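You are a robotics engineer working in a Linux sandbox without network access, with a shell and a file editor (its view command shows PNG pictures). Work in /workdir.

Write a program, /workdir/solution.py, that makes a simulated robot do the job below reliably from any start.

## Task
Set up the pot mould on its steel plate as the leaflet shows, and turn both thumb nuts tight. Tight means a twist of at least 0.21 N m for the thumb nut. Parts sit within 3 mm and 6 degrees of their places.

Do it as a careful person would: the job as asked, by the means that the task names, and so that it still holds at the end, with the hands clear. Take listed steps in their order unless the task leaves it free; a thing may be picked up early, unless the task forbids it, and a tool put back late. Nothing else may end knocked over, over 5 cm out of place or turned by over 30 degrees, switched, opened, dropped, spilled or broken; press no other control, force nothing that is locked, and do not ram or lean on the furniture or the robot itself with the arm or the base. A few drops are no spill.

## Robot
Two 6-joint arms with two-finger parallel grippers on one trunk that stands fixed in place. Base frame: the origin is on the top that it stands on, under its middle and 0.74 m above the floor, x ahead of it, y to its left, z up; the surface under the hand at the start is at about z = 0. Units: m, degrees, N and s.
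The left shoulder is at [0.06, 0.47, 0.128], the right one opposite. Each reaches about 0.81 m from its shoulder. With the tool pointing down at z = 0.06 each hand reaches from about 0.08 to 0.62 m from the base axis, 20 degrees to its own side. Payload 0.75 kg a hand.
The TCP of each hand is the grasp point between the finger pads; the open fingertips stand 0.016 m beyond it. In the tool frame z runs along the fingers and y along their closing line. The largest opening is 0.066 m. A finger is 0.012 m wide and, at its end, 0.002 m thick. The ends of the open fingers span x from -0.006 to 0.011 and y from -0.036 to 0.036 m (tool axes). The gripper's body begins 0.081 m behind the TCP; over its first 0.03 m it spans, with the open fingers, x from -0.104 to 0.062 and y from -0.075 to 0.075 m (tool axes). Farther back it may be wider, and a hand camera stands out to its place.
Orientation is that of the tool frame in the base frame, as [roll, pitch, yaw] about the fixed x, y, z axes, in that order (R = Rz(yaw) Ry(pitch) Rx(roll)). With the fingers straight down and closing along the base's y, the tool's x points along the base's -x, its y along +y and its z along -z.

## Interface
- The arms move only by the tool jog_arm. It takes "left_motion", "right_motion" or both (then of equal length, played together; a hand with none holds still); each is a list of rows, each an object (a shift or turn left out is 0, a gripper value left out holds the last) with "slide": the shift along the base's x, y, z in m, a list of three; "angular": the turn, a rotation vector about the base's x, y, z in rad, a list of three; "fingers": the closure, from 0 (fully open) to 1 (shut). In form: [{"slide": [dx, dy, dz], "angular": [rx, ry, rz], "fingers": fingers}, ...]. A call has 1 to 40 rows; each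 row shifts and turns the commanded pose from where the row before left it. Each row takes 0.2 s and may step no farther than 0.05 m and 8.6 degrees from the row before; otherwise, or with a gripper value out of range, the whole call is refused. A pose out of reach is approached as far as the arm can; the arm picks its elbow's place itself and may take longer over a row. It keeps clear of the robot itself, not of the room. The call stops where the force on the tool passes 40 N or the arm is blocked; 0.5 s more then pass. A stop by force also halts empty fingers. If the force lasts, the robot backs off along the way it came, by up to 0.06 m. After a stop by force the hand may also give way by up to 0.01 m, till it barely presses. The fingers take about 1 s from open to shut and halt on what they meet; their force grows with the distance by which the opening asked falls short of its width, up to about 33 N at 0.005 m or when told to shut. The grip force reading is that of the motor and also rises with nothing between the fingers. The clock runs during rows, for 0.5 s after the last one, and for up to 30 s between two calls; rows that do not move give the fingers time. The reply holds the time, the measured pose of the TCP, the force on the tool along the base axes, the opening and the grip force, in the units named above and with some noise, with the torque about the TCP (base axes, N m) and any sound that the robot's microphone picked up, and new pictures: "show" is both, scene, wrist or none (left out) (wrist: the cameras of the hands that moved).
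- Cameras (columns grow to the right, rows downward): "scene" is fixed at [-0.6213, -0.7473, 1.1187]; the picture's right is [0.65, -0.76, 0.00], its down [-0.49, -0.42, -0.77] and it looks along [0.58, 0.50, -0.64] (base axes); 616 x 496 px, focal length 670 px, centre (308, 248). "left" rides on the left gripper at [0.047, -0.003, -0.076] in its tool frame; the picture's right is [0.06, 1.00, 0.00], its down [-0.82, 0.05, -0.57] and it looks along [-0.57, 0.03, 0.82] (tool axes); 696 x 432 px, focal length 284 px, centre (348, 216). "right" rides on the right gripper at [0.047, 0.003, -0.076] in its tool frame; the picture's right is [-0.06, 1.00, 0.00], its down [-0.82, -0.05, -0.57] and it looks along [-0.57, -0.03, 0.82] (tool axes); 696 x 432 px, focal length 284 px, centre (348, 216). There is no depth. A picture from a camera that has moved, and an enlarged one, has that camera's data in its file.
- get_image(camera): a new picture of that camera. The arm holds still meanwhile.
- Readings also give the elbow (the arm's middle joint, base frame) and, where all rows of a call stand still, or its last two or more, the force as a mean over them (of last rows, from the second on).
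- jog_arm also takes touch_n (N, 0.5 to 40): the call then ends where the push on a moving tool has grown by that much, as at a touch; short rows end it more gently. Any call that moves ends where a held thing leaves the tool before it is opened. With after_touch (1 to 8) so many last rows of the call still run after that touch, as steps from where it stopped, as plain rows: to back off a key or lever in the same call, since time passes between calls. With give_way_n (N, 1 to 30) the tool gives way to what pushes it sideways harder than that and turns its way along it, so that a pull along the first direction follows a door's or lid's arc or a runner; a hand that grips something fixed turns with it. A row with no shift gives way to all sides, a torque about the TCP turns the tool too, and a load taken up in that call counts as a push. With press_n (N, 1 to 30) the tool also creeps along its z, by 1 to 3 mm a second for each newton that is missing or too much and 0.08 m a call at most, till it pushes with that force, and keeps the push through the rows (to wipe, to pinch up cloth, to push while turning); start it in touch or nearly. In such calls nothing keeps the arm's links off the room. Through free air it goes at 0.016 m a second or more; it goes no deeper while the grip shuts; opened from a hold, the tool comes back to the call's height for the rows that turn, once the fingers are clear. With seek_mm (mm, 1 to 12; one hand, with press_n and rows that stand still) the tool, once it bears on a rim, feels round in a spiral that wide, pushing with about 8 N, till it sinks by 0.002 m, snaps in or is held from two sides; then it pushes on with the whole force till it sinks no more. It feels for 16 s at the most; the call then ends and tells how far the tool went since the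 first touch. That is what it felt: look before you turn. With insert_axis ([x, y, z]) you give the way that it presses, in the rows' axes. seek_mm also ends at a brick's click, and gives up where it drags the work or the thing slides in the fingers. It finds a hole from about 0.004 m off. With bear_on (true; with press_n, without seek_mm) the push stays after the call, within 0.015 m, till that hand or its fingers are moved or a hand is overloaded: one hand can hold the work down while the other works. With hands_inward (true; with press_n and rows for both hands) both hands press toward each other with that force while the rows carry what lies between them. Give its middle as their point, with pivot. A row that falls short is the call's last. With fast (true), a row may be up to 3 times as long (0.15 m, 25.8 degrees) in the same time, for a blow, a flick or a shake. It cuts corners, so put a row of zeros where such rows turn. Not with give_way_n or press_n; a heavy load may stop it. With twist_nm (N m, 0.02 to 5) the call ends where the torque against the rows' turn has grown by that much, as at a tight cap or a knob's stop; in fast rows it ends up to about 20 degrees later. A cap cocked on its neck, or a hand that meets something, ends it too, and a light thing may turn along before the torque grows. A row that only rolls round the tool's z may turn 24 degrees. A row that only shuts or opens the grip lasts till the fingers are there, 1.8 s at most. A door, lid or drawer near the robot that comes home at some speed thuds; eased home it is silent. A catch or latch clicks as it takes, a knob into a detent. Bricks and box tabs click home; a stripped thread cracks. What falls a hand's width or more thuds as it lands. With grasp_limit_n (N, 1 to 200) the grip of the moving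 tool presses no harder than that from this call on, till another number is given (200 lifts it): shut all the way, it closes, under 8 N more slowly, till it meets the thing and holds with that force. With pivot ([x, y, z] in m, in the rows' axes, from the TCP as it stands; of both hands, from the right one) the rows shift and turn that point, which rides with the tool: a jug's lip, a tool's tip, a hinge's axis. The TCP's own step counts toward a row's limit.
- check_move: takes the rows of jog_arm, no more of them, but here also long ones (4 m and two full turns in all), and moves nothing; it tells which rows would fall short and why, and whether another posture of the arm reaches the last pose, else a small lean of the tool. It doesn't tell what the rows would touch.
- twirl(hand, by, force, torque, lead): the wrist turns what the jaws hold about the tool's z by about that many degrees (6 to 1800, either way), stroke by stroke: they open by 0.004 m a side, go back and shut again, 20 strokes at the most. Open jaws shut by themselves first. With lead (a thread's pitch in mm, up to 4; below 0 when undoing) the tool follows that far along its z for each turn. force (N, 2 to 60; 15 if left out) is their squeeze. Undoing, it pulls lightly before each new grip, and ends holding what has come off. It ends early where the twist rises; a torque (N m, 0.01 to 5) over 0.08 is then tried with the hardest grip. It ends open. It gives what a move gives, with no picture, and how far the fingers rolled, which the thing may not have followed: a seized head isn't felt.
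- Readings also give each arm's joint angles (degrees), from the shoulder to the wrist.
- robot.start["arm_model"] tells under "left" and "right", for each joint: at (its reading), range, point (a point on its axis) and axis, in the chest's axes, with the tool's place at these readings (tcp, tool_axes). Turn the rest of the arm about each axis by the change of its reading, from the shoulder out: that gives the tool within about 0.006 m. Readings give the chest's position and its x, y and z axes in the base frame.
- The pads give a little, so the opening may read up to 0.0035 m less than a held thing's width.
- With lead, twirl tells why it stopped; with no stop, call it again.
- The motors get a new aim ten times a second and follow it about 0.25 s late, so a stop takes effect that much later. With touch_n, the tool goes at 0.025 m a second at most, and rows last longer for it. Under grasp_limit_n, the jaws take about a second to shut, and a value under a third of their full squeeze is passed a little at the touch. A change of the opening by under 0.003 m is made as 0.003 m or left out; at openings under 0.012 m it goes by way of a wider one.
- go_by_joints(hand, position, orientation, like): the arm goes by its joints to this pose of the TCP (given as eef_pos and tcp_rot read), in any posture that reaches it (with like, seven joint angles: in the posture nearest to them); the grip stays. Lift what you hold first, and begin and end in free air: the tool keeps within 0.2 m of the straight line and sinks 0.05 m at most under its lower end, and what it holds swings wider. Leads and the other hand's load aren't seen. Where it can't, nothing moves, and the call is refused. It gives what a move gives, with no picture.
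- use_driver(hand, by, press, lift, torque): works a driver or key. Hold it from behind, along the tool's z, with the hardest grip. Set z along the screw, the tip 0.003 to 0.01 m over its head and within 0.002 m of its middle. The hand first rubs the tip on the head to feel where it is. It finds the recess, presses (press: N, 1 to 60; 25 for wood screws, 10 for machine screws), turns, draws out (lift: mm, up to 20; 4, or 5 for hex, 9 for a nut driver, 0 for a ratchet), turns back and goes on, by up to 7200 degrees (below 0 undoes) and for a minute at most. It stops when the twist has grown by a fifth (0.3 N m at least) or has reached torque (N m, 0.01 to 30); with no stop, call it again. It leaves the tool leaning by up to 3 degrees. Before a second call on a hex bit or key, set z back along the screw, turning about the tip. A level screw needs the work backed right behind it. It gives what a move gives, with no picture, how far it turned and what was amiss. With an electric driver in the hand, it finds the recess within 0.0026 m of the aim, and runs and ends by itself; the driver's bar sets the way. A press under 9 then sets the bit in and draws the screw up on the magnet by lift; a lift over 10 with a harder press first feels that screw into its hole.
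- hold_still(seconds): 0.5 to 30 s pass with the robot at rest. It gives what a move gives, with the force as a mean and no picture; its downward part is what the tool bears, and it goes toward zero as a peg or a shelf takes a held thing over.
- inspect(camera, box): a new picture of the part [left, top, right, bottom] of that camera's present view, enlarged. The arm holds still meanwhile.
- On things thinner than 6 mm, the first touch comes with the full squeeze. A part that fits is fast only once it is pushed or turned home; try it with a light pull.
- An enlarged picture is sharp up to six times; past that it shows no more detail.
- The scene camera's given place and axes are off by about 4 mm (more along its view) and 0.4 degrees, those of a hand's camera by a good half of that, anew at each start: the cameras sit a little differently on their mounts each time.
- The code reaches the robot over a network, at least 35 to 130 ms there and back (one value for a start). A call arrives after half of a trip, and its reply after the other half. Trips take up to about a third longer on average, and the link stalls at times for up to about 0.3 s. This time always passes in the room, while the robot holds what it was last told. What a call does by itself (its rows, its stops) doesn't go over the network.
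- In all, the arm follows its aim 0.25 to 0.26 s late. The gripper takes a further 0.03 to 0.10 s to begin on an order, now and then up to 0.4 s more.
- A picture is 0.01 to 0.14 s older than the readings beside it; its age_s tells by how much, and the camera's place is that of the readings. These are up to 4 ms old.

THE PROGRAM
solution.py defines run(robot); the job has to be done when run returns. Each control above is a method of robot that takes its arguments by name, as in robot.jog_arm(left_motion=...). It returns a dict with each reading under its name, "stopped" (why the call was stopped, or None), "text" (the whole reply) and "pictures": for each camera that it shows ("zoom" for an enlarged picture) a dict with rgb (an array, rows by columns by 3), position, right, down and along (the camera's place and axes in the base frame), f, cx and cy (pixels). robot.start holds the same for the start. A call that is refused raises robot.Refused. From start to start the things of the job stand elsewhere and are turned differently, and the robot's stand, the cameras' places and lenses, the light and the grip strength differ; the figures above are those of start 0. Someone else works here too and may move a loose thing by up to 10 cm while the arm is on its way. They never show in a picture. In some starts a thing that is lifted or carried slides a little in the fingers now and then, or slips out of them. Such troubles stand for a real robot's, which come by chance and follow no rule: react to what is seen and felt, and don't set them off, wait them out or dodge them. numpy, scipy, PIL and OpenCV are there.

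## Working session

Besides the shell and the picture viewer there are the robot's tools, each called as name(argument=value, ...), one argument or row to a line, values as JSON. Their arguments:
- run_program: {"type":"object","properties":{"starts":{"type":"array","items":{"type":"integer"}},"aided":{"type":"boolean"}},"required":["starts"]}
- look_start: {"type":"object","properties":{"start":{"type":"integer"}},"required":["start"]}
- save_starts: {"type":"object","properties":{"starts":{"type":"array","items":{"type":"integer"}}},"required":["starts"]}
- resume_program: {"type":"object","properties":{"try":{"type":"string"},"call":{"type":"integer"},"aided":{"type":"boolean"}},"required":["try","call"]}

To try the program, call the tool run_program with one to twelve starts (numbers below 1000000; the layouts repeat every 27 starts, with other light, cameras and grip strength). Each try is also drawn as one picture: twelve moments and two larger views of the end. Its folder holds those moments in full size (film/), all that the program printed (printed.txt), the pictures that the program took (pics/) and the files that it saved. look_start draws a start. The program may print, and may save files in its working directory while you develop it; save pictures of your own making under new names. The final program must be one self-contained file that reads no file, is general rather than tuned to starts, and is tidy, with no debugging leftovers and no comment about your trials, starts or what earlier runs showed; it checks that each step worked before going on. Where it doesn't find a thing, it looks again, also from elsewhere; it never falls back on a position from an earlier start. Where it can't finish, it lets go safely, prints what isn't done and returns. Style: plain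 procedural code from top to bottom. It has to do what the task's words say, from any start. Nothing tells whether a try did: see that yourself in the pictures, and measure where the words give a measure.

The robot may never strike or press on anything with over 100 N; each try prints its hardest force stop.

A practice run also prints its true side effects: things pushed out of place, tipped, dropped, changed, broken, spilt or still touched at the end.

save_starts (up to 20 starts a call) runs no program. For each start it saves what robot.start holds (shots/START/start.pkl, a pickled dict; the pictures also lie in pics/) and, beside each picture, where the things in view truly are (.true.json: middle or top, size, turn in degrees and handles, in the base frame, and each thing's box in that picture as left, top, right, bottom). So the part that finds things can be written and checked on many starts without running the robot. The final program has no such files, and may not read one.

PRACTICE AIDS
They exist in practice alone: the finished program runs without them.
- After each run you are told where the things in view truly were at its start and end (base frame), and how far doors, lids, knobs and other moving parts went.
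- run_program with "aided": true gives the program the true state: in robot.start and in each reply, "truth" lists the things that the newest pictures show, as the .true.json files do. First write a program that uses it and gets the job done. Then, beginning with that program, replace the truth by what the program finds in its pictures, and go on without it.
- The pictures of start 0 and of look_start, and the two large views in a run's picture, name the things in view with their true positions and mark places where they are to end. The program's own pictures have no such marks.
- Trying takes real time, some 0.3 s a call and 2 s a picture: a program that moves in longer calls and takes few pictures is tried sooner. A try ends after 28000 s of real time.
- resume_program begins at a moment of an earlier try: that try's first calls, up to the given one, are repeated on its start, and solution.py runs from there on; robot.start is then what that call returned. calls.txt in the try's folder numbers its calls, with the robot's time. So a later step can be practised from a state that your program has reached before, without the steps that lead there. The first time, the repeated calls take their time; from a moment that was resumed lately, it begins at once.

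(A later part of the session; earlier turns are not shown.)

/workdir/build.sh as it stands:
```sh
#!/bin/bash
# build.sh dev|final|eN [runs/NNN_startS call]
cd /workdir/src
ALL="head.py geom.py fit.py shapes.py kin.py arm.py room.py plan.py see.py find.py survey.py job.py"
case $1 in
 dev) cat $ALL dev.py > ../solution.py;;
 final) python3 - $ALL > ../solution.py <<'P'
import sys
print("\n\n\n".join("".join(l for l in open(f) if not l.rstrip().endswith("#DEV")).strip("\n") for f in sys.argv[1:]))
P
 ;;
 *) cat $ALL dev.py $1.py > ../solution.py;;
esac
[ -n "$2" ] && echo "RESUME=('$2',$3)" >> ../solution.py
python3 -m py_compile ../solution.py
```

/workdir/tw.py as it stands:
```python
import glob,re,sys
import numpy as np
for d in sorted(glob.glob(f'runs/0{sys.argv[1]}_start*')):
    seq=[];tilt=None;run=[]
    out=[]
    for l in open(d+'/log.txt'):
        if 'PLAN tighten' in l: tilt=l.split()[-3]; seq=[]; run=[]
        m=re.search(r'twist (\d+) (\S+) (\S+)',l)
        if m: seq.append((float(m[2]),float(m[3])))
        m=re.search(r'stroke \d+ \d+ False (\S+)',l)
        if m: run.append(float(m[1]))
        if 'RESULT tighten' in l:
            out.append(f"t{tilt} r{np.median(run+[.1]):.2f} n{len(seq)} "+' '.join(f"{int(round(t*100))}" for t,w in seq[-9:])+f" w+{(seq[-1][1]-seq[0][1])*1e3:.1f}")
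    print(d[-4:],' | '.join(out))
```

run_program(
  starts=[175,176,181,183,184,185,186,187],
)

```text
start 175: the program ran to its end; ended at 1894 s after 902 calls; force stops 0; side effects: none; picture: runs/064_start175/film.png
truly, at the start (base frame, m): mould plate middle [0.329, -0.051, 0.051], turned -92.0 degrees; mould core middle [0.012, -0.244, 0.023], turned -85.0 degrees; long wall middle [0.123, 0.24, 0.031], turned -45.0 degrees; end wall middle [0.303, 0.297, 0.031], turned -106.0 degrees; long wall middle [0.208, 0.227, 0.031], turned -91.0 degrees; end wall middle [0.269, 0.151, 0.031], turned -85.0 degrees; collar middle [0.321, -0.33, 0.006], turned 111.0 degrees; clamp bar middle [0.177, -0.053, 0.007], turned -99.0 degrees; drain pin middle [0.274, 0.391, 0.03], turned -106.0 degrees; drain pin middle [0.414, 0.181, 0.03], turned -48.0 degrees; thumb nut middle [0.38, 0.122, 0.009], turned 98.0 degrees; thumb nut middle [0.489, -0.068, 0.009], turned -110.0 degrees; pin holder middle [0.368, 0.305, 0.011], turned -90.0 degrees; leaflet middle [0.546, 0.307, 0.133], turned -90.0 degrees
truly, at the end (base frame, m): mould plate middle [0.329, -0.051, 0.051], turned -92.0 degrees; mould core middle [0.329, -0.051, 0.033], turned -92.0 degrees; long wall middle [0.377, -0.052, 0.041], turned 88.0 degrees; end wall middle [0.327, -0.117, 0.041], turned 178.0 degrees; long wall middle [0.28, -0.049, 0.041], turned -92.0 degrees; end wall middle [0.33, 0.015, 0.041], turned -2.0 degrees; collar middle [0.328, -0.05, 0.046], turned 88.0 degrees; clamp bar middle [0.329, -0.051, 0.079], turned -91.0 degrees; drain pin middle [0.328, -0.077, 0.074], turned -141.0 degrees; drain pin middle [0.329, -0.025, 0.074], turned -75.0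 degrees; thumb nut middle [0.331, 0.057, 0.095], turned 64.0 degrees; thumb nut middle [0.326, -0.159, 0.095], turned -116.0 degrees; pin holder middle [0.368, 0.305, 0.011], turned -90.0 degrees; leaflet middle [0.546, 0.307, 0.133], turned -90.0 degrees
The mould is set up and both nuts are tight.

start 176: the program ran to its end; ended at 2055 s after 943 calls; force stops 0; side effects: none; picture: runs/064_start176/film.png
truly, at the start (base frame, m): mould plate middle [0.411, -0.045, 0.051], turned -85.0 degrees; mould core middle [0.14, -0.093, 0.023], turned 131.0 degrees; long wall middle [0.084, 0.102, 0.031], turned 12.0 degrees; end wall middle [0.324, 0.241, 0.031], turned -124.0 degrees; long wall middle [0.229, 0.325, 0.031], turned -4.0 degrees; end wall middle [0.398, 0.162, 0.031], turned -124.0 degrees; collar middle [0.582, -0.301, 0.006], turned 98.0 degrees; clamp bar middle [0.283, -0.003, 0.007], turned -87.0 degrees; drain pin middle [0.127, 0.242, 0.03], turned 48.0 degrees; drain pin middle [0.228, 0.379, 0.03], turned -178.0 degrees; thumb nut middle [0.21, 0.43, 0.009], turned -130.0 degrees; pin holder middle [0.468, 0.355, 0.011], turned -90.0 degrees
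truly, at the end (base frame, m): mould plate middle [0.411, -0.045, 0.051], turned -85.0 degrees; mould core middle [0.411, -0.045, 0.033], turned 95.0 degrees; long wall middle [0.363, -0.049, 0.041], turned -85.0 degrees; end wall middle [0.416, -0.11, 0.041], turned -175.0 degrees; long wall middle [0.459, -0.041, 0.041], turned 95.0 degrees; end wall middle [0.405, 0.021, 0.041], turned -175.0 degrees; collar middle [0.411, -0.045, 0.046], turned 95.0 degrees; clamp bar middle [0.41, -0.045, 0.079], turned -85.0 degrees; drain pin middle [0.413, -0.071, 0.074], turned -35.0 degrees; drain pin middle [0.409, -0.019, 0.074], turned -141.0 degrees; thumb nut middle [0.42, -0.153, 0.095], turned 100.0 degrees; thumb nut middle [0.401, 0.062, 0.095], turned 27.0 degrees; pin holder middle [0.468, 0.355, 0.011], turned -90.0 degrees; leaflet middle [0.64, 0.336, 0.133], turned -91.0 degrees
The mould is set up and both nuts are tight.

start 181: the program ran to its end; ended at 1921 s after 886 calls; force stops 0; side effects: none; picture: runs/064_start181/film.png
truly, at the start (base frame, m): mould plate middle [0.392, -0.015, 0.051], turned -98.0 degrees; mould core middle [0.188, -0.272, 0.023], turned -62.0 degrees; long wall middle [0.132, 0.169, 0.031], turned -6.0 degrees; end wall middle [0.423, 0.27, 0.031], turned -89.0 degrees; long wall middle [0.271, 0.298, 0.031], turned 72.0 degrees; end wall middle [0.364, 0.259, 0.031], turned -60.0 degrees; collar middle [0.429, -0.366, 0.006], turned 101.0 degrees; clamp bar middle [0.248, -0.001, 0.007], turned -93.0 degrees; drain pin middle [0.384, 0.335, 0.03], turned -5.0 degrees; drain pin middle [0.234, 0.429, 0.03], turned -86.0 degrees; thumb nut middle [0.377, 0.384, 0.009], turned 145.0 degrees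; thumb nut middle [0.565, -0.07, 0.009], turned 70.0 degrees; pin holder middle [0.468, 0.355, 0.011], turned -90.0 degrees; leaflet middle [0.619, 0.37, 0.133], turned -94.0 degrees
truly, at the end (base frame, m): mould plate middle [0.392, -0.016, 0.051], turned -98.0 degrees; mould core middle [0.392, -0.015, 0.033], turned -99.0 degrees; long wall middle [0.345, -0.009, 0.041], turned -98.0 degrees; end wall middle [0.382, -0.081, 0.041], turned 171.0 degrees; long wall middle [0.44, -0.023, 0.041], turned 82.0 degrees; end wall middle [0.401, 0.049, 0.041], turned -8.0 degrees; collar middle [0.392, -0.016, 0.046], turned 82.0 degrees; clamp bar middle [0.392, -0.015, 0.079], turned -98.0 degrees; drain pin middle [0.396, 0.01, 0.074], turned -30.0 degrees; drain pin middle [0.388, -0.042, 0.074], turned -36.0 degrees; thumb nut middle [0.408, 0.091, 0.095], turned 101.0 degrees; thumb nut middle [0.376, -0.122, 0.095], turned 58.0 degrees; pin holder middle [0.468, 0.355, 0.011], turned -90.0 degrees; leaflet middle [0.619, 0.37, 0.133], turned -94.0 degrees
The mould is set up and both nuts are tight.

start 183: the program ran to its end; ended at 2025 s after 928 calls; force stops 0; side effects: none; picture: runs/064_start183/film.png
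truly, at the start (base frame, m): mould plate middle [0.338, -0.05, 0.051], turned -90.0 degrees; mould core middle [0.172, -0.207, 0.023], turned 125.0 degrees; long wall middle [0.175, 0.266, 0.031], turned -18.0 degrees; end wall middle [0.285, 0.287, 0.031], turned -87.0 degrees; long wall middle [0.352, 0.439, 0.031], turned -101.0 degrees; end wall middle [0.321, 0.155, 0.031], turned -97.0 degrees; collar middle [0.482, -0.336, 0.006], turned 8.0 degrees; clamp bar middle [0.17, 0.019, 0.007], turned -82.0 degrees; drain pin middle [0.262, 0.154, 0.03], turned -72.0 degrees; drain pin middle [0.406, 0.132, 0.03], turned 134.0 degrees; thumb nut middle [0.454, 0.2, 0.009], turned 93.0 degrees; thumb nut middle [0.465, -0.156, 0.009], turned -64.0 degrees; pin holder middle [0.418, 0.305, 0.011], turned -90.0 degrees; leaflet middle [0.602, 0.242, 0.133], turned -90.0 degrees
truly, at the end (base frame, m): mould plate middle [0.338, -0.05, 0.051], turned -90.0 degrees; mould core middle [0.338, -0.049, 0.033], turned 90.0 degrees; long wall middle [0.386, -0.049, 0.041], turned 90.0 degrees; end wall middle [0.338, 0.016, 0.041], turned 180.0 degrees; long wall middle [0.29, -0.05, 0.041], turned -90.0 degrees; end wall middle [0.338, -0.116, 0.041], turned 180.0 degrees; collar middle [0.338, -0.049, 0.046], turned -90.0 degrees; clamp bar middle [0.339, -0.05, 0.079], turned -90.0 degrees; drain pin middle [0.339, -0.023, 0.074], turned -73.0 degrees; drain pin middle [0.338, -0.076, 0.074], turned 107.0 degrees; thumb nut middle [0.338, 0.058, 0.095], turned 66.0 degrees; thumb nut middle [0.338, -0.158, 0.095], turned -66.0 degrees; pin holder middle [0.418, 0.305, 0.011], turned -90.0 degrees; leaflet middle [0.602, 0.242, 0.133], turned -90.0 degrees
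Setback: the long wall has slid too far in the fingers
The mould is set up and both nuts are tight.

start 184: the program ran to its end; ended at 1836 s after 864 calls; force stops 0; side effects: none; picture: runs/064_start184/film.png
truly, at the start (base frame, m): mould plate middle [0.28, -0.019, 0.051], turned -87.0 degrees; mould core middle [0.058, -0.196, 0.023], turned 59.0 degrees; long wall middle [0.309, 0.297, 0.031], turned 91.0 degrees; end wall middle [0.243, 0.298, 0.031], turned -103.0 degrees; long wall middle [0.078, 0.305, 0.031], turned -19.0 degrees; end wall middle [0.201, 0.187, 0.031], turned -97.0 degrees; collar middle [0.408, -0.274, 0.006], turned -96.0 degrees; clamp bar middle [0.118, 0.0, 0.007], turned -71.0 degrees; drain pin middle [0.066, 0.225, 0.03], turned 98.0 degrees; drain pin middle [0.415, 0.339, 0.03], turned 154.0 degrees; thumb nut middle [0.346, 0.158, 0.009], turned -24.0 degrees; thumb nut middle [0.464, -0.087, 0.009], turned 49.0 degrees; pin holder middle [0.368, 0.355, 0.011], turned -90.0 degrees; leaflet middle [0.544, 0.3, 0.133], turned -90.0 degrees
truly, at the end (base frame, m): mould plate middle [0.28, -0.019, 0.051], turned -87.0 degrees; mould core middle [0.28, -0.018, 0.033], turned 93.0 degrees; long wall middle [0.328, -0.016, 0.041], turned 93.0 degrees; end wall middle [0.277, 0.048, 0.041], turned -178.0 degrees; long wall middle [0.231, -0.02, 0.041], turned -87.0 degrees; end wall middle [0.283, -0.085, 0.041], turned -178.0 degrees; collar middle [0.279, -0.018, 0.046], turned -87.0 degrees; clamp bar middle [0.28, -0.018, 0.079], turned -87.0 degrees; drain pin middle [0.281, -0.044, 0.074], turned 19.0 degrees; drain pin middle [0.279, 0.008, 0.074], turned 99.0 degrees; thumb nut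 middle [0.274, 0.089, 0.095], turned -68.0 degrees; thumb nut middle [0.285, -0.126, 0.095], turned 24.0 degrees; pin holder middle [0.368, 0.355, 0.011], turned -90.0 degrees; leaflet middle [0.544, 0.3, 0.133], turned -90.0 degrees
The mould is set up and both nuts are tight.

start 185: the program ran to its end; ended at 1701 s after 817 calls; force stops 0; side effects: none; picture: runs/064_start185/film.png
truly, at the start (base frame, m): mould plate middle [0.306, -0.01, 0.051], turned -112.0 degrees; mould core middle [0.027, -0.143, 0.023], turned -72.0 degrees; long wall middle [0.272, 0.477, 0.031], turned -155.0 degrees; end wall middle [0.289, 0.372, 0.031], turned -99.0 degrees; long wall middle [0.231, 0.304, 0.031], turned 99.0 degrees; end wall middle [0.406, 0.221, 0.031], turned -96.0 degrees; collar middle [0.324, -0.361, 0.006], turned -120.0 degrees; clamp bar middle [0.136, 0.092, 0.007], turned 98.0 degrees; drain pin middle [0.055, 0.263, 0.03], turned -97.0 degrees; drain pin middle [0.417, 0.355, 0.03], turned -71.0 degrees; thumb nut middle [0.316, 0.266, 0.009], turned -62.0 degrees; thumb nut middle [0.307, 0.188, 0.009], turned -174.0 degrees; pin holder middle [0.368, 0.355, 0.011], turned -90.0 degrees; leaflet middle [0.544, 0.3, 0.133], turned -90.0 degrees
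truly, at the end (base frame, m): mould plate middle [0.306, -0.01, 0.051], turned -112.0 degrees; mould core middle [0.306, -0.009, 0.033], turned -112.0 degrees; long wall middle [0.261, 0.009, 0.041], turned -112.0 degrees; end wall middle [0.33, 0.052, 0.041], turned 158.0 degrees; long wall middle [0.35, -0.027, 0.041], turned 68.0 degrees; end wall middle [0.281, -0.07, 0.041], turned 158.0 degrees; collar middle [0.306, -0.01, 0.046], turned -112.0 degrees; clamp bar middle [0.306, -0.01, 0.079], turned 68.0 degrees; drain pin middle [0.296, -0.034, 0.074], turned 11.0 degrees; drain pin middle [0.316, 0.015, 0.074], turned -104.0 degrees; thumb nut middle [0.346, 0.091, 0.095], turned -93.0 degrees; thumb nut middle [0.265, -0.11, 0.095], turned 119.0 degrees; pin holder middle [0.368, 0.355, 0.011], turned -90.0 degrees; leaflet middle [0.544, 0.3, 0.133], turned -90.0 degrees
The mould is set up and both nuts are tight.

start 186: the program ran to its end; ended at 1973 s after 899 calls; force stops 0; side effects: none; picture: runs/064_start186/film.png
truly, at the start (base frame, m): mould plate middle [0.388, -0.025, 0.051], turned -90.0 degrees; mould core middle [0.217, -0.23, 0.023], turned -133.0 degrees; long wall middle [0.114, 0.331, 0.031], turned -156.0 degrees; end wall middle [0.416, 0.262, 0.031], turned -95.0 degrees; long wall middle [0.249, 0.279, 0.031], turned -74.0 degrees; end wall middle [0.469, 0.209, 0.031], turned -99.0 degrees; collar middle [0.528, -0.305, 0.006], turned -125.0 degrees; clamp bar middle [0.259, 0.032, 0.007], turned 82.0 degrees; drain pin middle [0.34, 0.246, 0.03], turned -107.0 degrees; drain pin middle [0.508, 0.059, 0.03], turned -7.0 degrees; thumb nut middle [0.417, 0.464, 0.009], turned -156.0 degrees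; thumb nut middle [0.513, -0.074, 0.009], turned -130.0 degrees; pin holder middle [0.468, 0.355, 0.011], turned -90.0 degrees
truly, at the end (base frame, m): mould plate middle [0.388, -0.025, 0.051], turned -91.0 degrees; mould core middle [0.389, -0.024, 0.033], turned -90.0 degrees; long wall middle [0.437, -0.025, 0.041], turned 90.0 degrees; end wall middle [0.388, -0.091, 0.041], turned 180.0 degrees; long wall middle [0.34, -0.025, 0.041], turned -90.0 degrees; end wall middle [0.388, 0.041, 0.041], turned 179.0 degrees; collar middle [0.389, -0.025, 0.046], turned -90.0 degrees; clamp bar middle [0.388, -0.025, 0.079], turned 89.0 degrees; drain pin middle [0.389, 0.001, 0.074], turned -124.0 degrees; drain pin middle [0.388, -0.051, 0.074], turned -7.0 degrees; thumb nut middle [0.389, 0.083, 0.095], turned 110.0 degrees; thumb nut middle [0.387, -0.133, 0.095], turned -159.0 degrees; pin holder middle [0.468, 0.355, 0.011], turned -90.0 degrees; leaflet middle [0.651, 0.274, 0.133], turned -90.0 degrees
The mould is set up and both nuts are tight.

start 187: the program ran to its end; ended at 1764 s after 813 calls; force stops 0; side effects: none; picture: runs/064_start187/film.png
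truly, at the start (base frame, m): mould plate middle [0.288, 0.0, 0.051], turned -90.0 degrees; mould core middle [0.165, -0.259, 0.023], turned -120.0 degrees; long wall middle [0.006, 0.223, 0.031], turned 33.0 degrees; end wall middle [0.309, 0.25, 0.031], turned -84.0 degrees; long wall middle [0.398, 0.205, 0.031], turned 94.0 degrees; end wall middle [0.255, 0.212, 0.031], turned -102.0 degrees; collar middle [0.365, -0.318, 0.006], turned 89.0 degrees; clamp bar middle [0.153, -0.03, 0.007], turned 85.0 degrees; drain pin middle [0.315, 0.425, 0.03], turned 152.0 degrees; drain pin middle [0.191, 0.258, 0.03], turned -92.0 degrees; thumb nut middle [0.162, 0.183, 0.009], turned -166.0 degrees; thumb nut middle [0.427, 0.013, 0.009], turned 48.0 degrees; pin holder middle [0.368, 0.355, 0.011], turned -90.0 degrees; leaflet middle [0.544, 0.3, 0.133], turned -90.0 degrees
truly, at the end (base frame, m): mould plate middle [0.288, 0.0, 0.051], turned -90.0 degrees; mould core middle [0.289, 0.0, 0.033], turned -90.0 degrees; long wall middle [0.24, 0.0, 0.041], turned -90.0 degrees; end wall middle [0.289, 0.067, 0.041], turned 0.0 degrees; long wall middle [0.336, 0.001, 0.041], turned 90.0 degrees; end wall middle [0.289, -0.066, 0.041], turned 0.0 degrees; collar middle [0.289, 0.001, 0.046], turned 90.0 degrees; clamp bar middle [0.289, 0.0, 0.079], turned 90.0 degrees; drain pin middle [0.289, 0.026, 0.074], turned 94.0 degrees; drain pin middle [0.289, -0.026, 0.074], turned -22.0 degrees; thumb nut middle [0.288, 0.108, 0.095], turned -158.0 degrees; thumb nut middle [0.288, -0.108, 0.095], turned 10.0 degrees; pin holder middle [0.368, 0.355, 0.011], turned -90.0 degrees; leaflet middle [0.544, 0.3, 0.133], turned -90.0 degrees
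The mould is set up and both nuts are tight.
```

```bash
cd /workdir && python3 tw.py 64 | tail -20; ./build.sh final; python3 lint.py; grep -n "log(\|#DEV\|open(\|pickle\|truth\|keep(" solution.py; wc -l solution.py; cp solution.py sol_065.py; ls runs | sed 's/.*start//' | sort -n | uniq | awk '$1>=180' | tr '\n' ' '
```

```text
t175 t0 r0.08 n7 31 29 35 41 41 44 46 w+0.0 | t0 r0.08 n6 35 35 39 39 44 45 w+0.0
t176 t0 r0.08 n7 17 33 31 36 40 43 45 w+0.0 | t0 r0.07 n10 15 21 27 29 34 37 40 44 48 w+0.0
t181 t0 r0.09 n7 26 24 31 37 36 45 51 w+0.0 | t0 r0.09 n6 24 30 34 42 44 45 w+0.0
t183 t0 r0.07 n7 23 27 30 31 39 42 46 w+0.0 | t0 r0.08 n9 16 23 24 27 33 35 35 46 45 w+0.0
t184 t0 r0.11 n9 19 18 24 27 32 35 37 45 54 w+0.0 | t0 r0.07 n4 47 40 46 47 w+0.0
t185 t0 r0.10 n7 22 34 33 42 41 45 50 w+0.0 | t0 r0.10 n9 18 22 25 26 35 35 39 45 44 w+0.1
t186 t0 r0.08 n6 25 31 33 41 45 46 w+0.0 | t0 r0.08 n7 25 26 34 36 39 44 48 w+0.0
t187 t0 r0.09 n9 19 19 21 20 27 32 32 42 46 w+0.0 | t0 r0.05 n6 21 29 33 36 45 47 w+0.0
unused top: ['run']
190:    return {"rgb": rgb, "tone": cv2.GaussianBlur(np.log(np.float32(rgb) + 25), (0, 0), 0.7), "camera": camera,
280:    return sample(view["tone"], pixels[:, None] + [(0, 0), (2, 2), (2, -2), (-2, 2), (-2, -2)]).min((1, 2)) > np.log(268)
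1326:# A colour is log(red / green), log(blue / green) and log(green), each less that of the table.
1376:        red, green, blue = cv2.split(np.log(cv2.GaussianBlur(np.float32(view["rgb"]), (0, 0), 0.8) + 12))
2330 solution.py
180 181 182 183 184 185 186 187 201 209 5020 5032 5055 5060 
```

run_program(
  starts=[188,189,190,191,192,193,194,195],
)

```text
start 188: the program ran to its end; ended at 2282 s after 1082 calls; force stops 0; side effects: none; picture: runs/065_start188/film.png
truly, at the start (base frame, m): mould plate middle [0.324, -0.057, 0.051], turned -90.0 degrees; mould core middle [0.175, -0.301, 0.023], turned 39.0 degrees; long wall middle [0.079, 0.185, 0.031], turned 89.0 degrees; end wall middle [0.446, 0.178, 0.031], turned -107.0 degrees; long wall middle [0.259, 0.169, 0.031], turned -101.0 degrees; end wall middle [0.372, 0.177, 0.031], turned -113.0 degrees; collar middle [0.446, -0.333, 0.006], turned 100.0 degrees; clamp bar middle [0.172, 0.004, 0.007], turned -85.0 degrees; drain pin middle [0.477, -0.026, 0.03], turned -76.0 degrees; drain pin middle [0.162, 0.314, 0.03], turned 51.0 degrees; thumb nut middle [0.524, -0.006, 0.009], turned -83.0 degrees; thumb nut middle [0.269, 0.309, 0.009], turned -3.0 degrees; pin holder middle [0.418, 0.305, 0.011], turned -90.0 degrees; leaflet middle [0.585, 0.314, 0.133], turned -90.0 degrees
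truly, at the end (base frame, m): mould plate middle [0.324, -0.056, 0.051], turned -90.0 degrees; mould core middle [0.324, -0.056, 0.033], turned 90.0 degrees; long wall middle [0.372, -0.057, 0.041], turned 90.0 degrees; end wall middle [0.323, -0.122, 0.041], turned 180.0 degrees; long wall middle [0.275, -0.056, 0.041], turned -90.0 degrees; end wall middle [0.323, 0.01, 0.041], turned 180.0 degrees; collar middle [0.324, -0.057, 0.046], turned 90.0 degrees; clamp bar middle [0.323, -0.056, 0.079], turned -90.0 degrees; drain pin middle [0.323, -0.03, 0.074], turned -62.0 degrees; drain pin middle [0.323, -0.083, 0.074], turned 167.0 degrees; thumb nut middle [0.323, -0.164, 0.095], turned -116.0 degrees; thumb nut middle [0.324, 0.052, 0.095], turned -71.0 degrees; pin holder middle [0.418, 0.305, 0.011], turned -90.0 degrees; leaflet middle [0.585, 0.314, 0.133], turned -90.0 degrees
The mould is set up and both nuts are tight.

start 189: the program ran to its end; ended at 1671 s after 805 calls; force stops 0; side effects: none; picture: runs/065_start189/film.png
truly, at the start (base frame, m): mould plate middle [0.348, -0.043, 0.051], turned -93.0 degrees; mould core middle [0.191, -0.24, 0.023], turned -156.0 degrees; long wall middle [0.361, 0.443, 0.031], turned -18.0 degrees; end wall middle [0.329, 0.305, 0.031], turned -76.0 degrees; long wall middle [0.287, 0.311, 0.031], turned -90.0 degrees; end wall middle [0.445, 0.168, 0.031], turned -113.0 degrees; collar middle [0.541, -0.324, 0.006], turned -112.0 degrees; clamp bar middle [0.239, 0.263, 0.007], turned 86.0 degrees; drain pin middle [0.231, 0.054, 0.03], turned 130.0 degrees; drain pin middle [0.026, 0.189, 0.03], turned 117.0 degrees; thumb nut middle [0.381, 0.22, 0.009], turned -89.0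 degrees; thumb nut middle [0.514, -0.044, 0.009], turned -148.0 degrees; pin holder middle [0.418, 0.305, 0.011], turned -90.0 degrees; leaflet middle [0.597, 0.268, 0.133], turned -91.0 degrees
truly, at the end (base frame, m): mould plate middle [0.348, -0.043, 0.051], turned -93.0 degrees; mould core middle [0.348, -0.042, 0.033], turned -94.0 degrees; long wall middle [0.3, -0.04, 0.041], turned -93.0 degrees; end wall middle [0.344, -0.108, 0.041], turned 177.0 degrees; long wall middle [0.396, -0.045, 0.041], turned 87.0 degrees; end wall middle [0.351, 0.023, 0.041], turned 177.0 degrees; collar middle [0.348, -0.043, 0.046], turned -93.0 degrees; clamp bar middle [0.348, -0.042, 0.079], turned 87.0 degrees; drain pin middle [0.346, -0.068, 0.074], turned 105.0 degrees; drain pin middle [0.35, -0.016, 0.074], turned -165.0 degrees; thumb nut middle [0.354, 0.065, 0.095], turned -118.0 degrees; thumb nut middle [0.342, -0.151, 0.095], turned -178.0 degrees; pin holder middle [0.418, 0.305, 0.011], turned -90.0 degrees; leaflet middle [0.597, 0.268, 0.133], turned -91.0 degrees
The mould is set up and both nuts are tight.

start 190: the program ran to its end; ended at 2043 s after 983 calls; force stops 0; side effects: none; picture: runs/065_start190/film.png
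truly, at the start (base frame, m): mould plate middle [0.39, -0.051, 0.051], turned 94.0 degrees; mould core middle [0.098, -0.195, 0.023], turned 113.0 degrees; long wall middle [0.232, 0.206, 0.031], turned 95.0 degrees; end wall middle [0.338, 0.337, 0.031], turned -120.0 degrees; long wall middle [0.216, 0.018, 0.031], turned -95.0 degrees; end wall middle [0.29, 0.199, 0.031], turned -99.0 degrees; collar middle [0.401, -0.305, 0.006], turned -3.0 degrees; clamp bar middle [0.162, 0.054, 0.007], turned 95.0 degrees; drain pin middle [0.448, 0.183, 0.03], turned 77.0 degrees; drain pin middle [0.177, 0.292, 0.03], turned 164.0 degrees; thumb nut middle [0.316, 0.426, 0.009], turned 34.0 degrees; thumb nut middle [0.243, -0.193, 0.009], turned 52.0 degrees; pin holder middle [0.418, 0.305, 0.011], turned -90.0 degrees; leaflet middle [0.594, 0.25, 0.133], turned -90.0 degrees
truly, at the end (base frame, m): mould plate middle [0.39, -0.051, 0.051], turned 93.0 degrees; mould core middle [0.39, -0.051, 0.033], turned 93.0 degrees; long wall middle [0.437, -0.048, 0.041], turned 93.0 degrees; end wall middle [0.385, 0.015, 0.041], turned -177.0 degrees; long wall middle [0.342, -0.054, 0.041], turned -87.0 degrees; end wall middle [0.393, -0.117, 0.041], turned -177.0 degrees; collar middle [0.39, -0.051, 0.046], turned -87.0 degrees; clamp bar middle [0.391, -0.052, 0.079], turned 93.0 degrees; drain pin middle [0.389, -0.025, 0.074], turned 58.0 degrees; drain pin middle [0.392, -0.077, 0.074], turned 40.0 degrees; thumb nut middle [0.384, 0.057, 0.095], turned -20.0 degrees; thumb nut middle [0.397, -0.159, 0.095], turned 22.0 degrees; pin holder middle [0.418, 0.305, 0.011], turned -90.0 degrees; leaflet middle [0.594, 0.25, 0.133], turned -90.0 degrees
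The mould is set up and both nuts are tight.

start 191: the program ran to its end; ended at 2182 s after 988 calls; force stops 0; side effects: none; picture: runs/065_start191/film.png
truly, at the start (base frame, m): mould plate middle [0.301, -0.048, 0.051], turned -12.0 degrees; mould core middle [0.016, -0.145, 0.023], turned -101.0 degrees; long wall middle [0.128, 0.236, 0.031], turned -86.0 degrees; end wall middle [0.25, 0.327, 0.031], turned -113.0 degrees; long wall middle [0.188, 0.285, 0.031], turned -94.0 degrees; end wall middle [0.307, 0.17, 0.031], turned -65.0 degrees; collar middle [0.342, -0.278, 0.006], turned 0.0 degrees; clamp bar middle [0.094, 0.001, 0.007], turned -91.0 degrees; drain pin middle [0.282, 0.449, 0.03], turned 83.0 degrees; drain pin middle [0.076, 0.258, 0.03], turned -101.0 degrees; thumb nut middle [0.152, 0.103, 0.009], turned -162.0 degrees; thumb nut middle [-0.048, 0.211, 0.009], turned 172.0 degrees; leaflet middle [0.467, 0.371, 0.133], turned -94.0 degrees; pin holder middle [0.318, 0.355, 0.011], turned -90.0 degrees
truly, at the end (base frame, m): 
Setback: the end wall has slipped out of the fingers
The mould is set up and both nuts are tight.

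start 192: the program ran to its end; ended at 1680 s after 781 calls; force stops 0; side effects: none; picture: runs/065_start192/film.png
truly, at the start (base frame, m): mould plate middle [0.275, 0.006, 0.051], turned -86.0 degrees; mould core middle [0.074, -0.18, 0.023], turned 0.0 degrees; long wall middle [0.408, 0.211, 0.031], turned 85.0 degrees; end wall middle [0.167, 0.278, 0.031], turned -111.0 degrees; long wall middle [0.108, 0.214, 0.031], turned -99.0 degrees; end wall middle [0.306, 0.223, 0.031], turned -102.0 degrees; collar middle [0.321, -0.247, 0.006], turned -179.0 degrees; clamp bar middle [0.131, -0.006, 0.007], turned -79.0 degrees; drain pin middle [0.226, 0.279, 0.03], turned -133.0 degrees; drain pin middle [0.189, 0.193, 0.03], turned 173.0 degrees; thumb nut middle [0.441, -0.027, 0.009], turned 12.0 degrees; thumb nut middle [0.356, 0.262, 0.009], turned 75.0 degrees; pin holder middle [0.368, 0.355, 0.011], turned -90.0 degrees; leaflet middle [0.547, 0.297, 0.133], turned -89.0 degrees
truly, at the end (base frame, m): mould plate middle [0.275, 0.006, 0.051], turned -86.0 degrees; mould core middle [0.275, 0.006, 0.033], turned -86.0 degrees; long wall middle [0.323, 0.009, 0.041], turned 94.0 degrees; end wall middle [0.279, -0.06, 0.041], turned -177.0 degrees; long wall middle [0.227, 0.003, 0.041], turned -86.0 degrees; end wall middle [0.271, 0.072, 0.041], turned -177.0 degrees; collar middle [0.275, 0.006, 0.046], turned 94.0 degrees; clamp bar middle [0.276, 0.006, 0.079], turned -86.0 degrees; drain pin middle [0.274, 0.032, 0.074], turned -154.0 degrees; drain pin middle [0.277, -0.02, 0.074], turned 168.0 degrees; thumb nut middle [0.282, -0.102, 0.095], turned 27.0 degrees; thumb nut middle [0.268, 0.114, 0.095], turned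 22.0 degrees; pin holder middle [0.368, 0.355, 0.011], turned -90.0 degrees; leaflet middle [0.547, 0.297, 0.133], turned -89.0 degrees
The mould is set up and both nuts are tight.

start 193: the program ran to its end; ended at 1733 s after 774 calls; force stops 0; side effects: none; picture: runs/065_start193/film.png
truly, at the start (base frame, m): mould plate middle [0.288, 0.0, 0.051], turned -90.0 degrees; mould core middle [0.102, -0.18, 0.023], turned -29.0 degrees; long wall middle [0.104, 0.218, 0.031], turned -8.0 degrees; end wall middle [0.202, 0.352, 0.031], turned -89.0 degrees; long wall middle [0.316, 0.332, 0.031], turned 90.0 degrees; end wall middle [0.282, 0.229, 0.031], turned -90.0 degrees; collar middle [0.332, -0.293, 0.006], turned -20.0 degrees; clamp bar middle [0.127, 0.044, 0.007], turned 90.0 degrees; drain pin middle [0.521, 0.051, 0.03], turned -82.0 degrees; drain pin middle [0.366, 0.254, 0.03], turned 51.0 degrees; thumb nut middle [0.443, 0.053, 0.009], turned 76.0 degrees; thumb nut middle [0.395, 0.181, 0.009], turned -176.0 degrees; pin holder middle [0.368, 0.355, 0.011], turned -90.0 degrees; leaflet middle [0.547, 0.304, 0.133], turned -89.0 degrees
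truly, at the end (base frame, m): mould plate middle [0.288, 0.0, 0.051], turned -90.0 degrees; mould core middle [0.288, 0.0, 0.033], turned -90.0 degrees; long wall middle [0.24, 0.0, 0.041], turned -90.0 degrees; end wall middle [0.287, -0.066, 0.041], turned -180.0 degrees; long wall middle [0.336, 0.0, 0.041], turned 90.0 degrees; end wall middle [0.288, 0.066, 0.041], turned 0.0 degrees; collar middle [0.288, 0.0, 0.046], turned 90.0 degrees; clamp bar middle [0.289, -0.001, 0.079], turned 90.0 degrees; drain pin middle [0.289, -0.026, 0.074], turned -57.0 degrees; drain pin middle [0.289, 0.026, 0.074], turned 14.0 degrees; thumb nut middle [0.288, -0.108, 0.095], turned 68.0 degrees; thumb nut middle [0.288, 0.108, 0.095], turned 154.0 degrees; pin holder middle [0.368, 0.355, 0.011], turned -90.0 degrees; leaflet middle [0.547, 0.304, 0.133], turned -89.0 degrees
The mould is set up and both nuts are tight.

start 194: the program ran to its end; ended at 1910 s after 895 calls; force stops 0; side effects: none; picture: runs/065_start194/film.png
truly, at the start (base frame, m): mould plate middle [0.366, -0.086, 0.051], turned -79.0 degrees; mould core middle [0.175, -0.252, 0.023], turned 80.0 degrees; long wall middle [0.069, 0.177, 0.031], turned -100.0 degrees; end wall middle [0.235, 0.285, 0.031], turned -107.0 degrees; long wall middle [0.162, 0.214, 0.031], turned -78.0 degrees; end wall middle [0.348, 0.136, 0.031], turned -69.0 degrees; collar middle [0.459, -0.399, 0.006], turned 106.0 degrees; clamp bar middle [0.158, -0.041, 0.007], turned -112.0 degrees; drain pin middle [0.403, 0.422, 0.03], turned -44.0 degrees; drain pin middle [0.386, 0.364, 0.03], turned 97.0 degrees; thumb nut middle [0.437, 0.158, 0.009], turned -103.0 degrees; thumb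 nut middle [0.227, 0.142, 0.009], turned -102.0 degrees; pin holder middle [0.418, 0.305, 0.011], turned -90.0 degrees; leaflet middle [0.594, 0.25, 0.133], turned -90.0 degrees
truly, at the end (base frame, m): mould plate middle [0.366, -0.085, 0.051], turned -79.0 degrees; mould core middle [0.366, -0.085, 0.033], turned 101.0 degrees; long wall middle [0.319, -0.094, 0.041], turned -79.0 degrees; end wall middle [0.353, -0.02, 0.041], turned -169.0 degrees; long wall middle [0.413, -0.076, 0.041], turned 101.0 degrees; end wall middle [0.378, -0.15, 0.041], turned -169.0 degrees; collar middle [0.366, -0.085, 0.046], turned 101.0 degrees; clamp bar middle [0.367, -0.085, 0.079], turned -79.0 degrees; drain pin middle [0.362, -0.06, 0.074], turned -89.0 degrees; drain pin middle [0.372, -0.11, 0.074], turned 44.0 degrees; thumb nut middle [0.346, 0.021, 0.095], turned -149.0 degrees; thumb nut middle [0.386, -0.191, 0.095], turned -147.0 degrees; pin holder middle [0.418, 0.305, 0.011], turned -90.0 degrees; leaflet middle [0.594, 0.25, 0.133], turned -90.0 degrees
The mould is set up and both nuts are tight.

start 195: the program ran to its end; ended at 2020 s after 930 calls; force stops 1, the hardest at 40 N; side effects: none; picture: runs/065_start195/film.png
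truly, at the start (base frame, m): mould plate middle [0.327, -0.029, 0.051], turned -92.0 degrees; mould core middle [0.522, -0.107, 0.023], turned 130.0 degrees; long wall middle [0.129, 0.272, 0.031], turned -6.0 degrees; end wall middle [0.318, 0.278, 0.031], turned -81.0 degrees; long wall middle [0.143, 0.158, 0.031], turned -125.0 degrees; end wall middle [0.311, 0.165, 0.031], turned -97.0 degrees; collar middle [0.41, -0.305, 0.006], turned 133.0 degrees; clamp bar middle [0.201, -0.061, 0.007], turned -95.0 degrees; drain pin middle [0.417, 0.206, 0.03], turned 148.0 degrees; drain pin middle [0.353, 0.171, 0.03], turned 81.0 degrees; thumb nut middle [0.265, 0.386, 0.009], turned 5.0 degrees; thumb nut middle [0.419, 0.154, 0.009], turned 64.0 degrees; pin holder middle [0.418, 0.305, 0.011], turned -90.0 degrees; leaflet middle [0.591, 0.244, 0.133], turned -91.0 degrees
truly, at the end (base frame, m): mould plate middle [0.327, -0.029, 0.051], turned -92.0 degrees; mould core middle [0.327, -0.029, 0.033], turned 88.0 degrees; long wall middle [0.375, -0.03, 0.041], turned 88.0 degrees; end wall middle [0.33, 0.037, 0.041], turned -2.0 degrees; long wall middle [0.279, -0.027, 0.041], turned -92.0 degrees; end wall middle [0.324, -0.095, 0.041], turned 178.0 degrees; collar middle [0.327, -0.028, 0.046], turned 88.0 degrees; clamp bar middle [0.327, -0.028, 0.079], turned -92.0 degrees; drain pin middle [0.328, -0.002, 0.074], turned 120.0 degrees; drain pin middle [0.327, -0.054, 0.074], turned 57.0 degrees; thumb nut middle [0.323, -0.137, 0.095], turned -40.0 degrees; thumb nut middle [0.331, 0.079, 0.095], turned 19.0 degrees; pin holder middle [0.418, 0.305, 0.011], turned -90.0 degrees; leaflet middle [0.591, 0.244, 0.133], turned -91.0 degrees
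The mould is set up and both nuts are tight.
```

View /workdir/runs/065_start191/film.png

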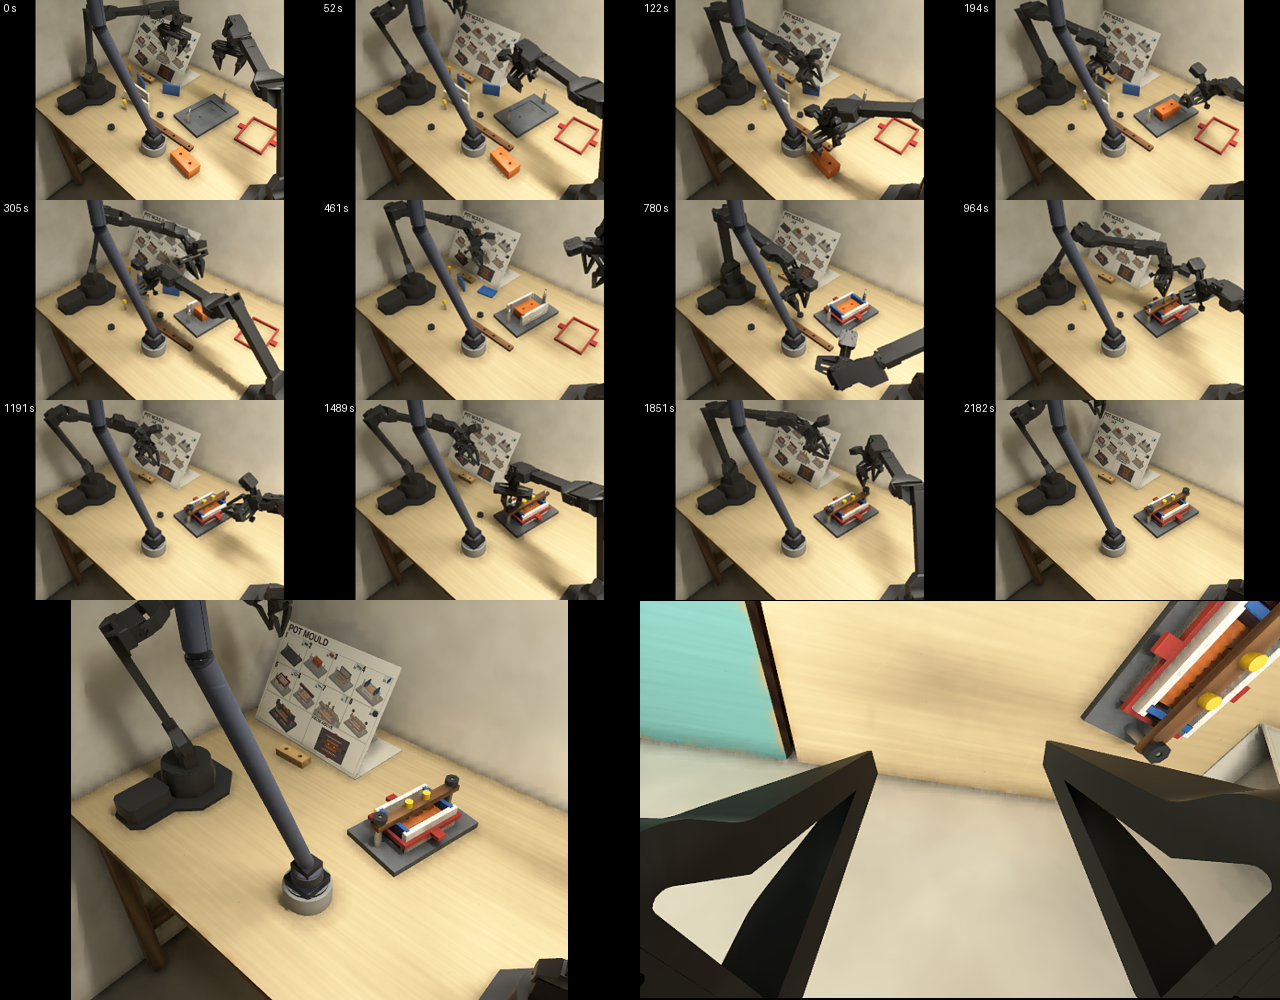

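```bash
cd /workdir && ls runs/065_start191 runs/065_start191/film; ls runs/065_start191/pics | tail -5; grep -n -i "force\|stop" runs/065_start195/calls.txt | grep -v "twist" | head; head -5 runs/065_start195/calls.txt | cut -c1-300
```

```text
runs/065_start191:
calls.txt
film
film.png
pics
printed.txt
solution.py

runs/065_start191/film:
00_0s.png
01_52s.png
02_122s.png
03_194s.png
04_305s.png
05_461s.png
06_780s.png
07_964s.png
08_1191s.png
09_1489s.png
10_1851s.png
11_2182s.png
986_zoom.png
987_zoom.json
987_zoom.png
988_zoom.json
988_zoom.png
1 2.2 s jog_arm
2 5.0 s jog_arm
3 8.6 s jog_arm
4 11.0 s jog_arm
5 11.1 s get_image
```

```bash
cd /workdir && ls runs/065_start191/pics/*.png | tail -6; python3 - <<'E'
import cv2,numpy as np,glob
fs=sorted(glob.glob('runs/065_start191/pics/*.png'))[-4:]
ims=[cv2.resize(cv2.imread(f),(696,432)) for f in fs]
cv2.imwrite('v/e191.png',np.vstack([np.hstack(ims[:2]),np.hstack(ims[2:])]))
E
awk '{print $4,$5,$6,$7,$8}' runs/065_start195/calls.txt | sort | uniq -c | sort -rn | head; cat runs/065_start195/printed.txt
```

```text
runs/065_start191/pics/969_zoom.png
runs/065_start191/pics/970_zoom.png
runs/065_start191/pics/985_right.png
runs/065_start191/pics/986_zoom.png
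runs/065_start191/pics/987_zoom.png
runs/065_start191/pics/988_zoom.png
    611 jog_arm    
    192 inspect    
    127 get_image    
The mould is set up and both nuts are tight.
```

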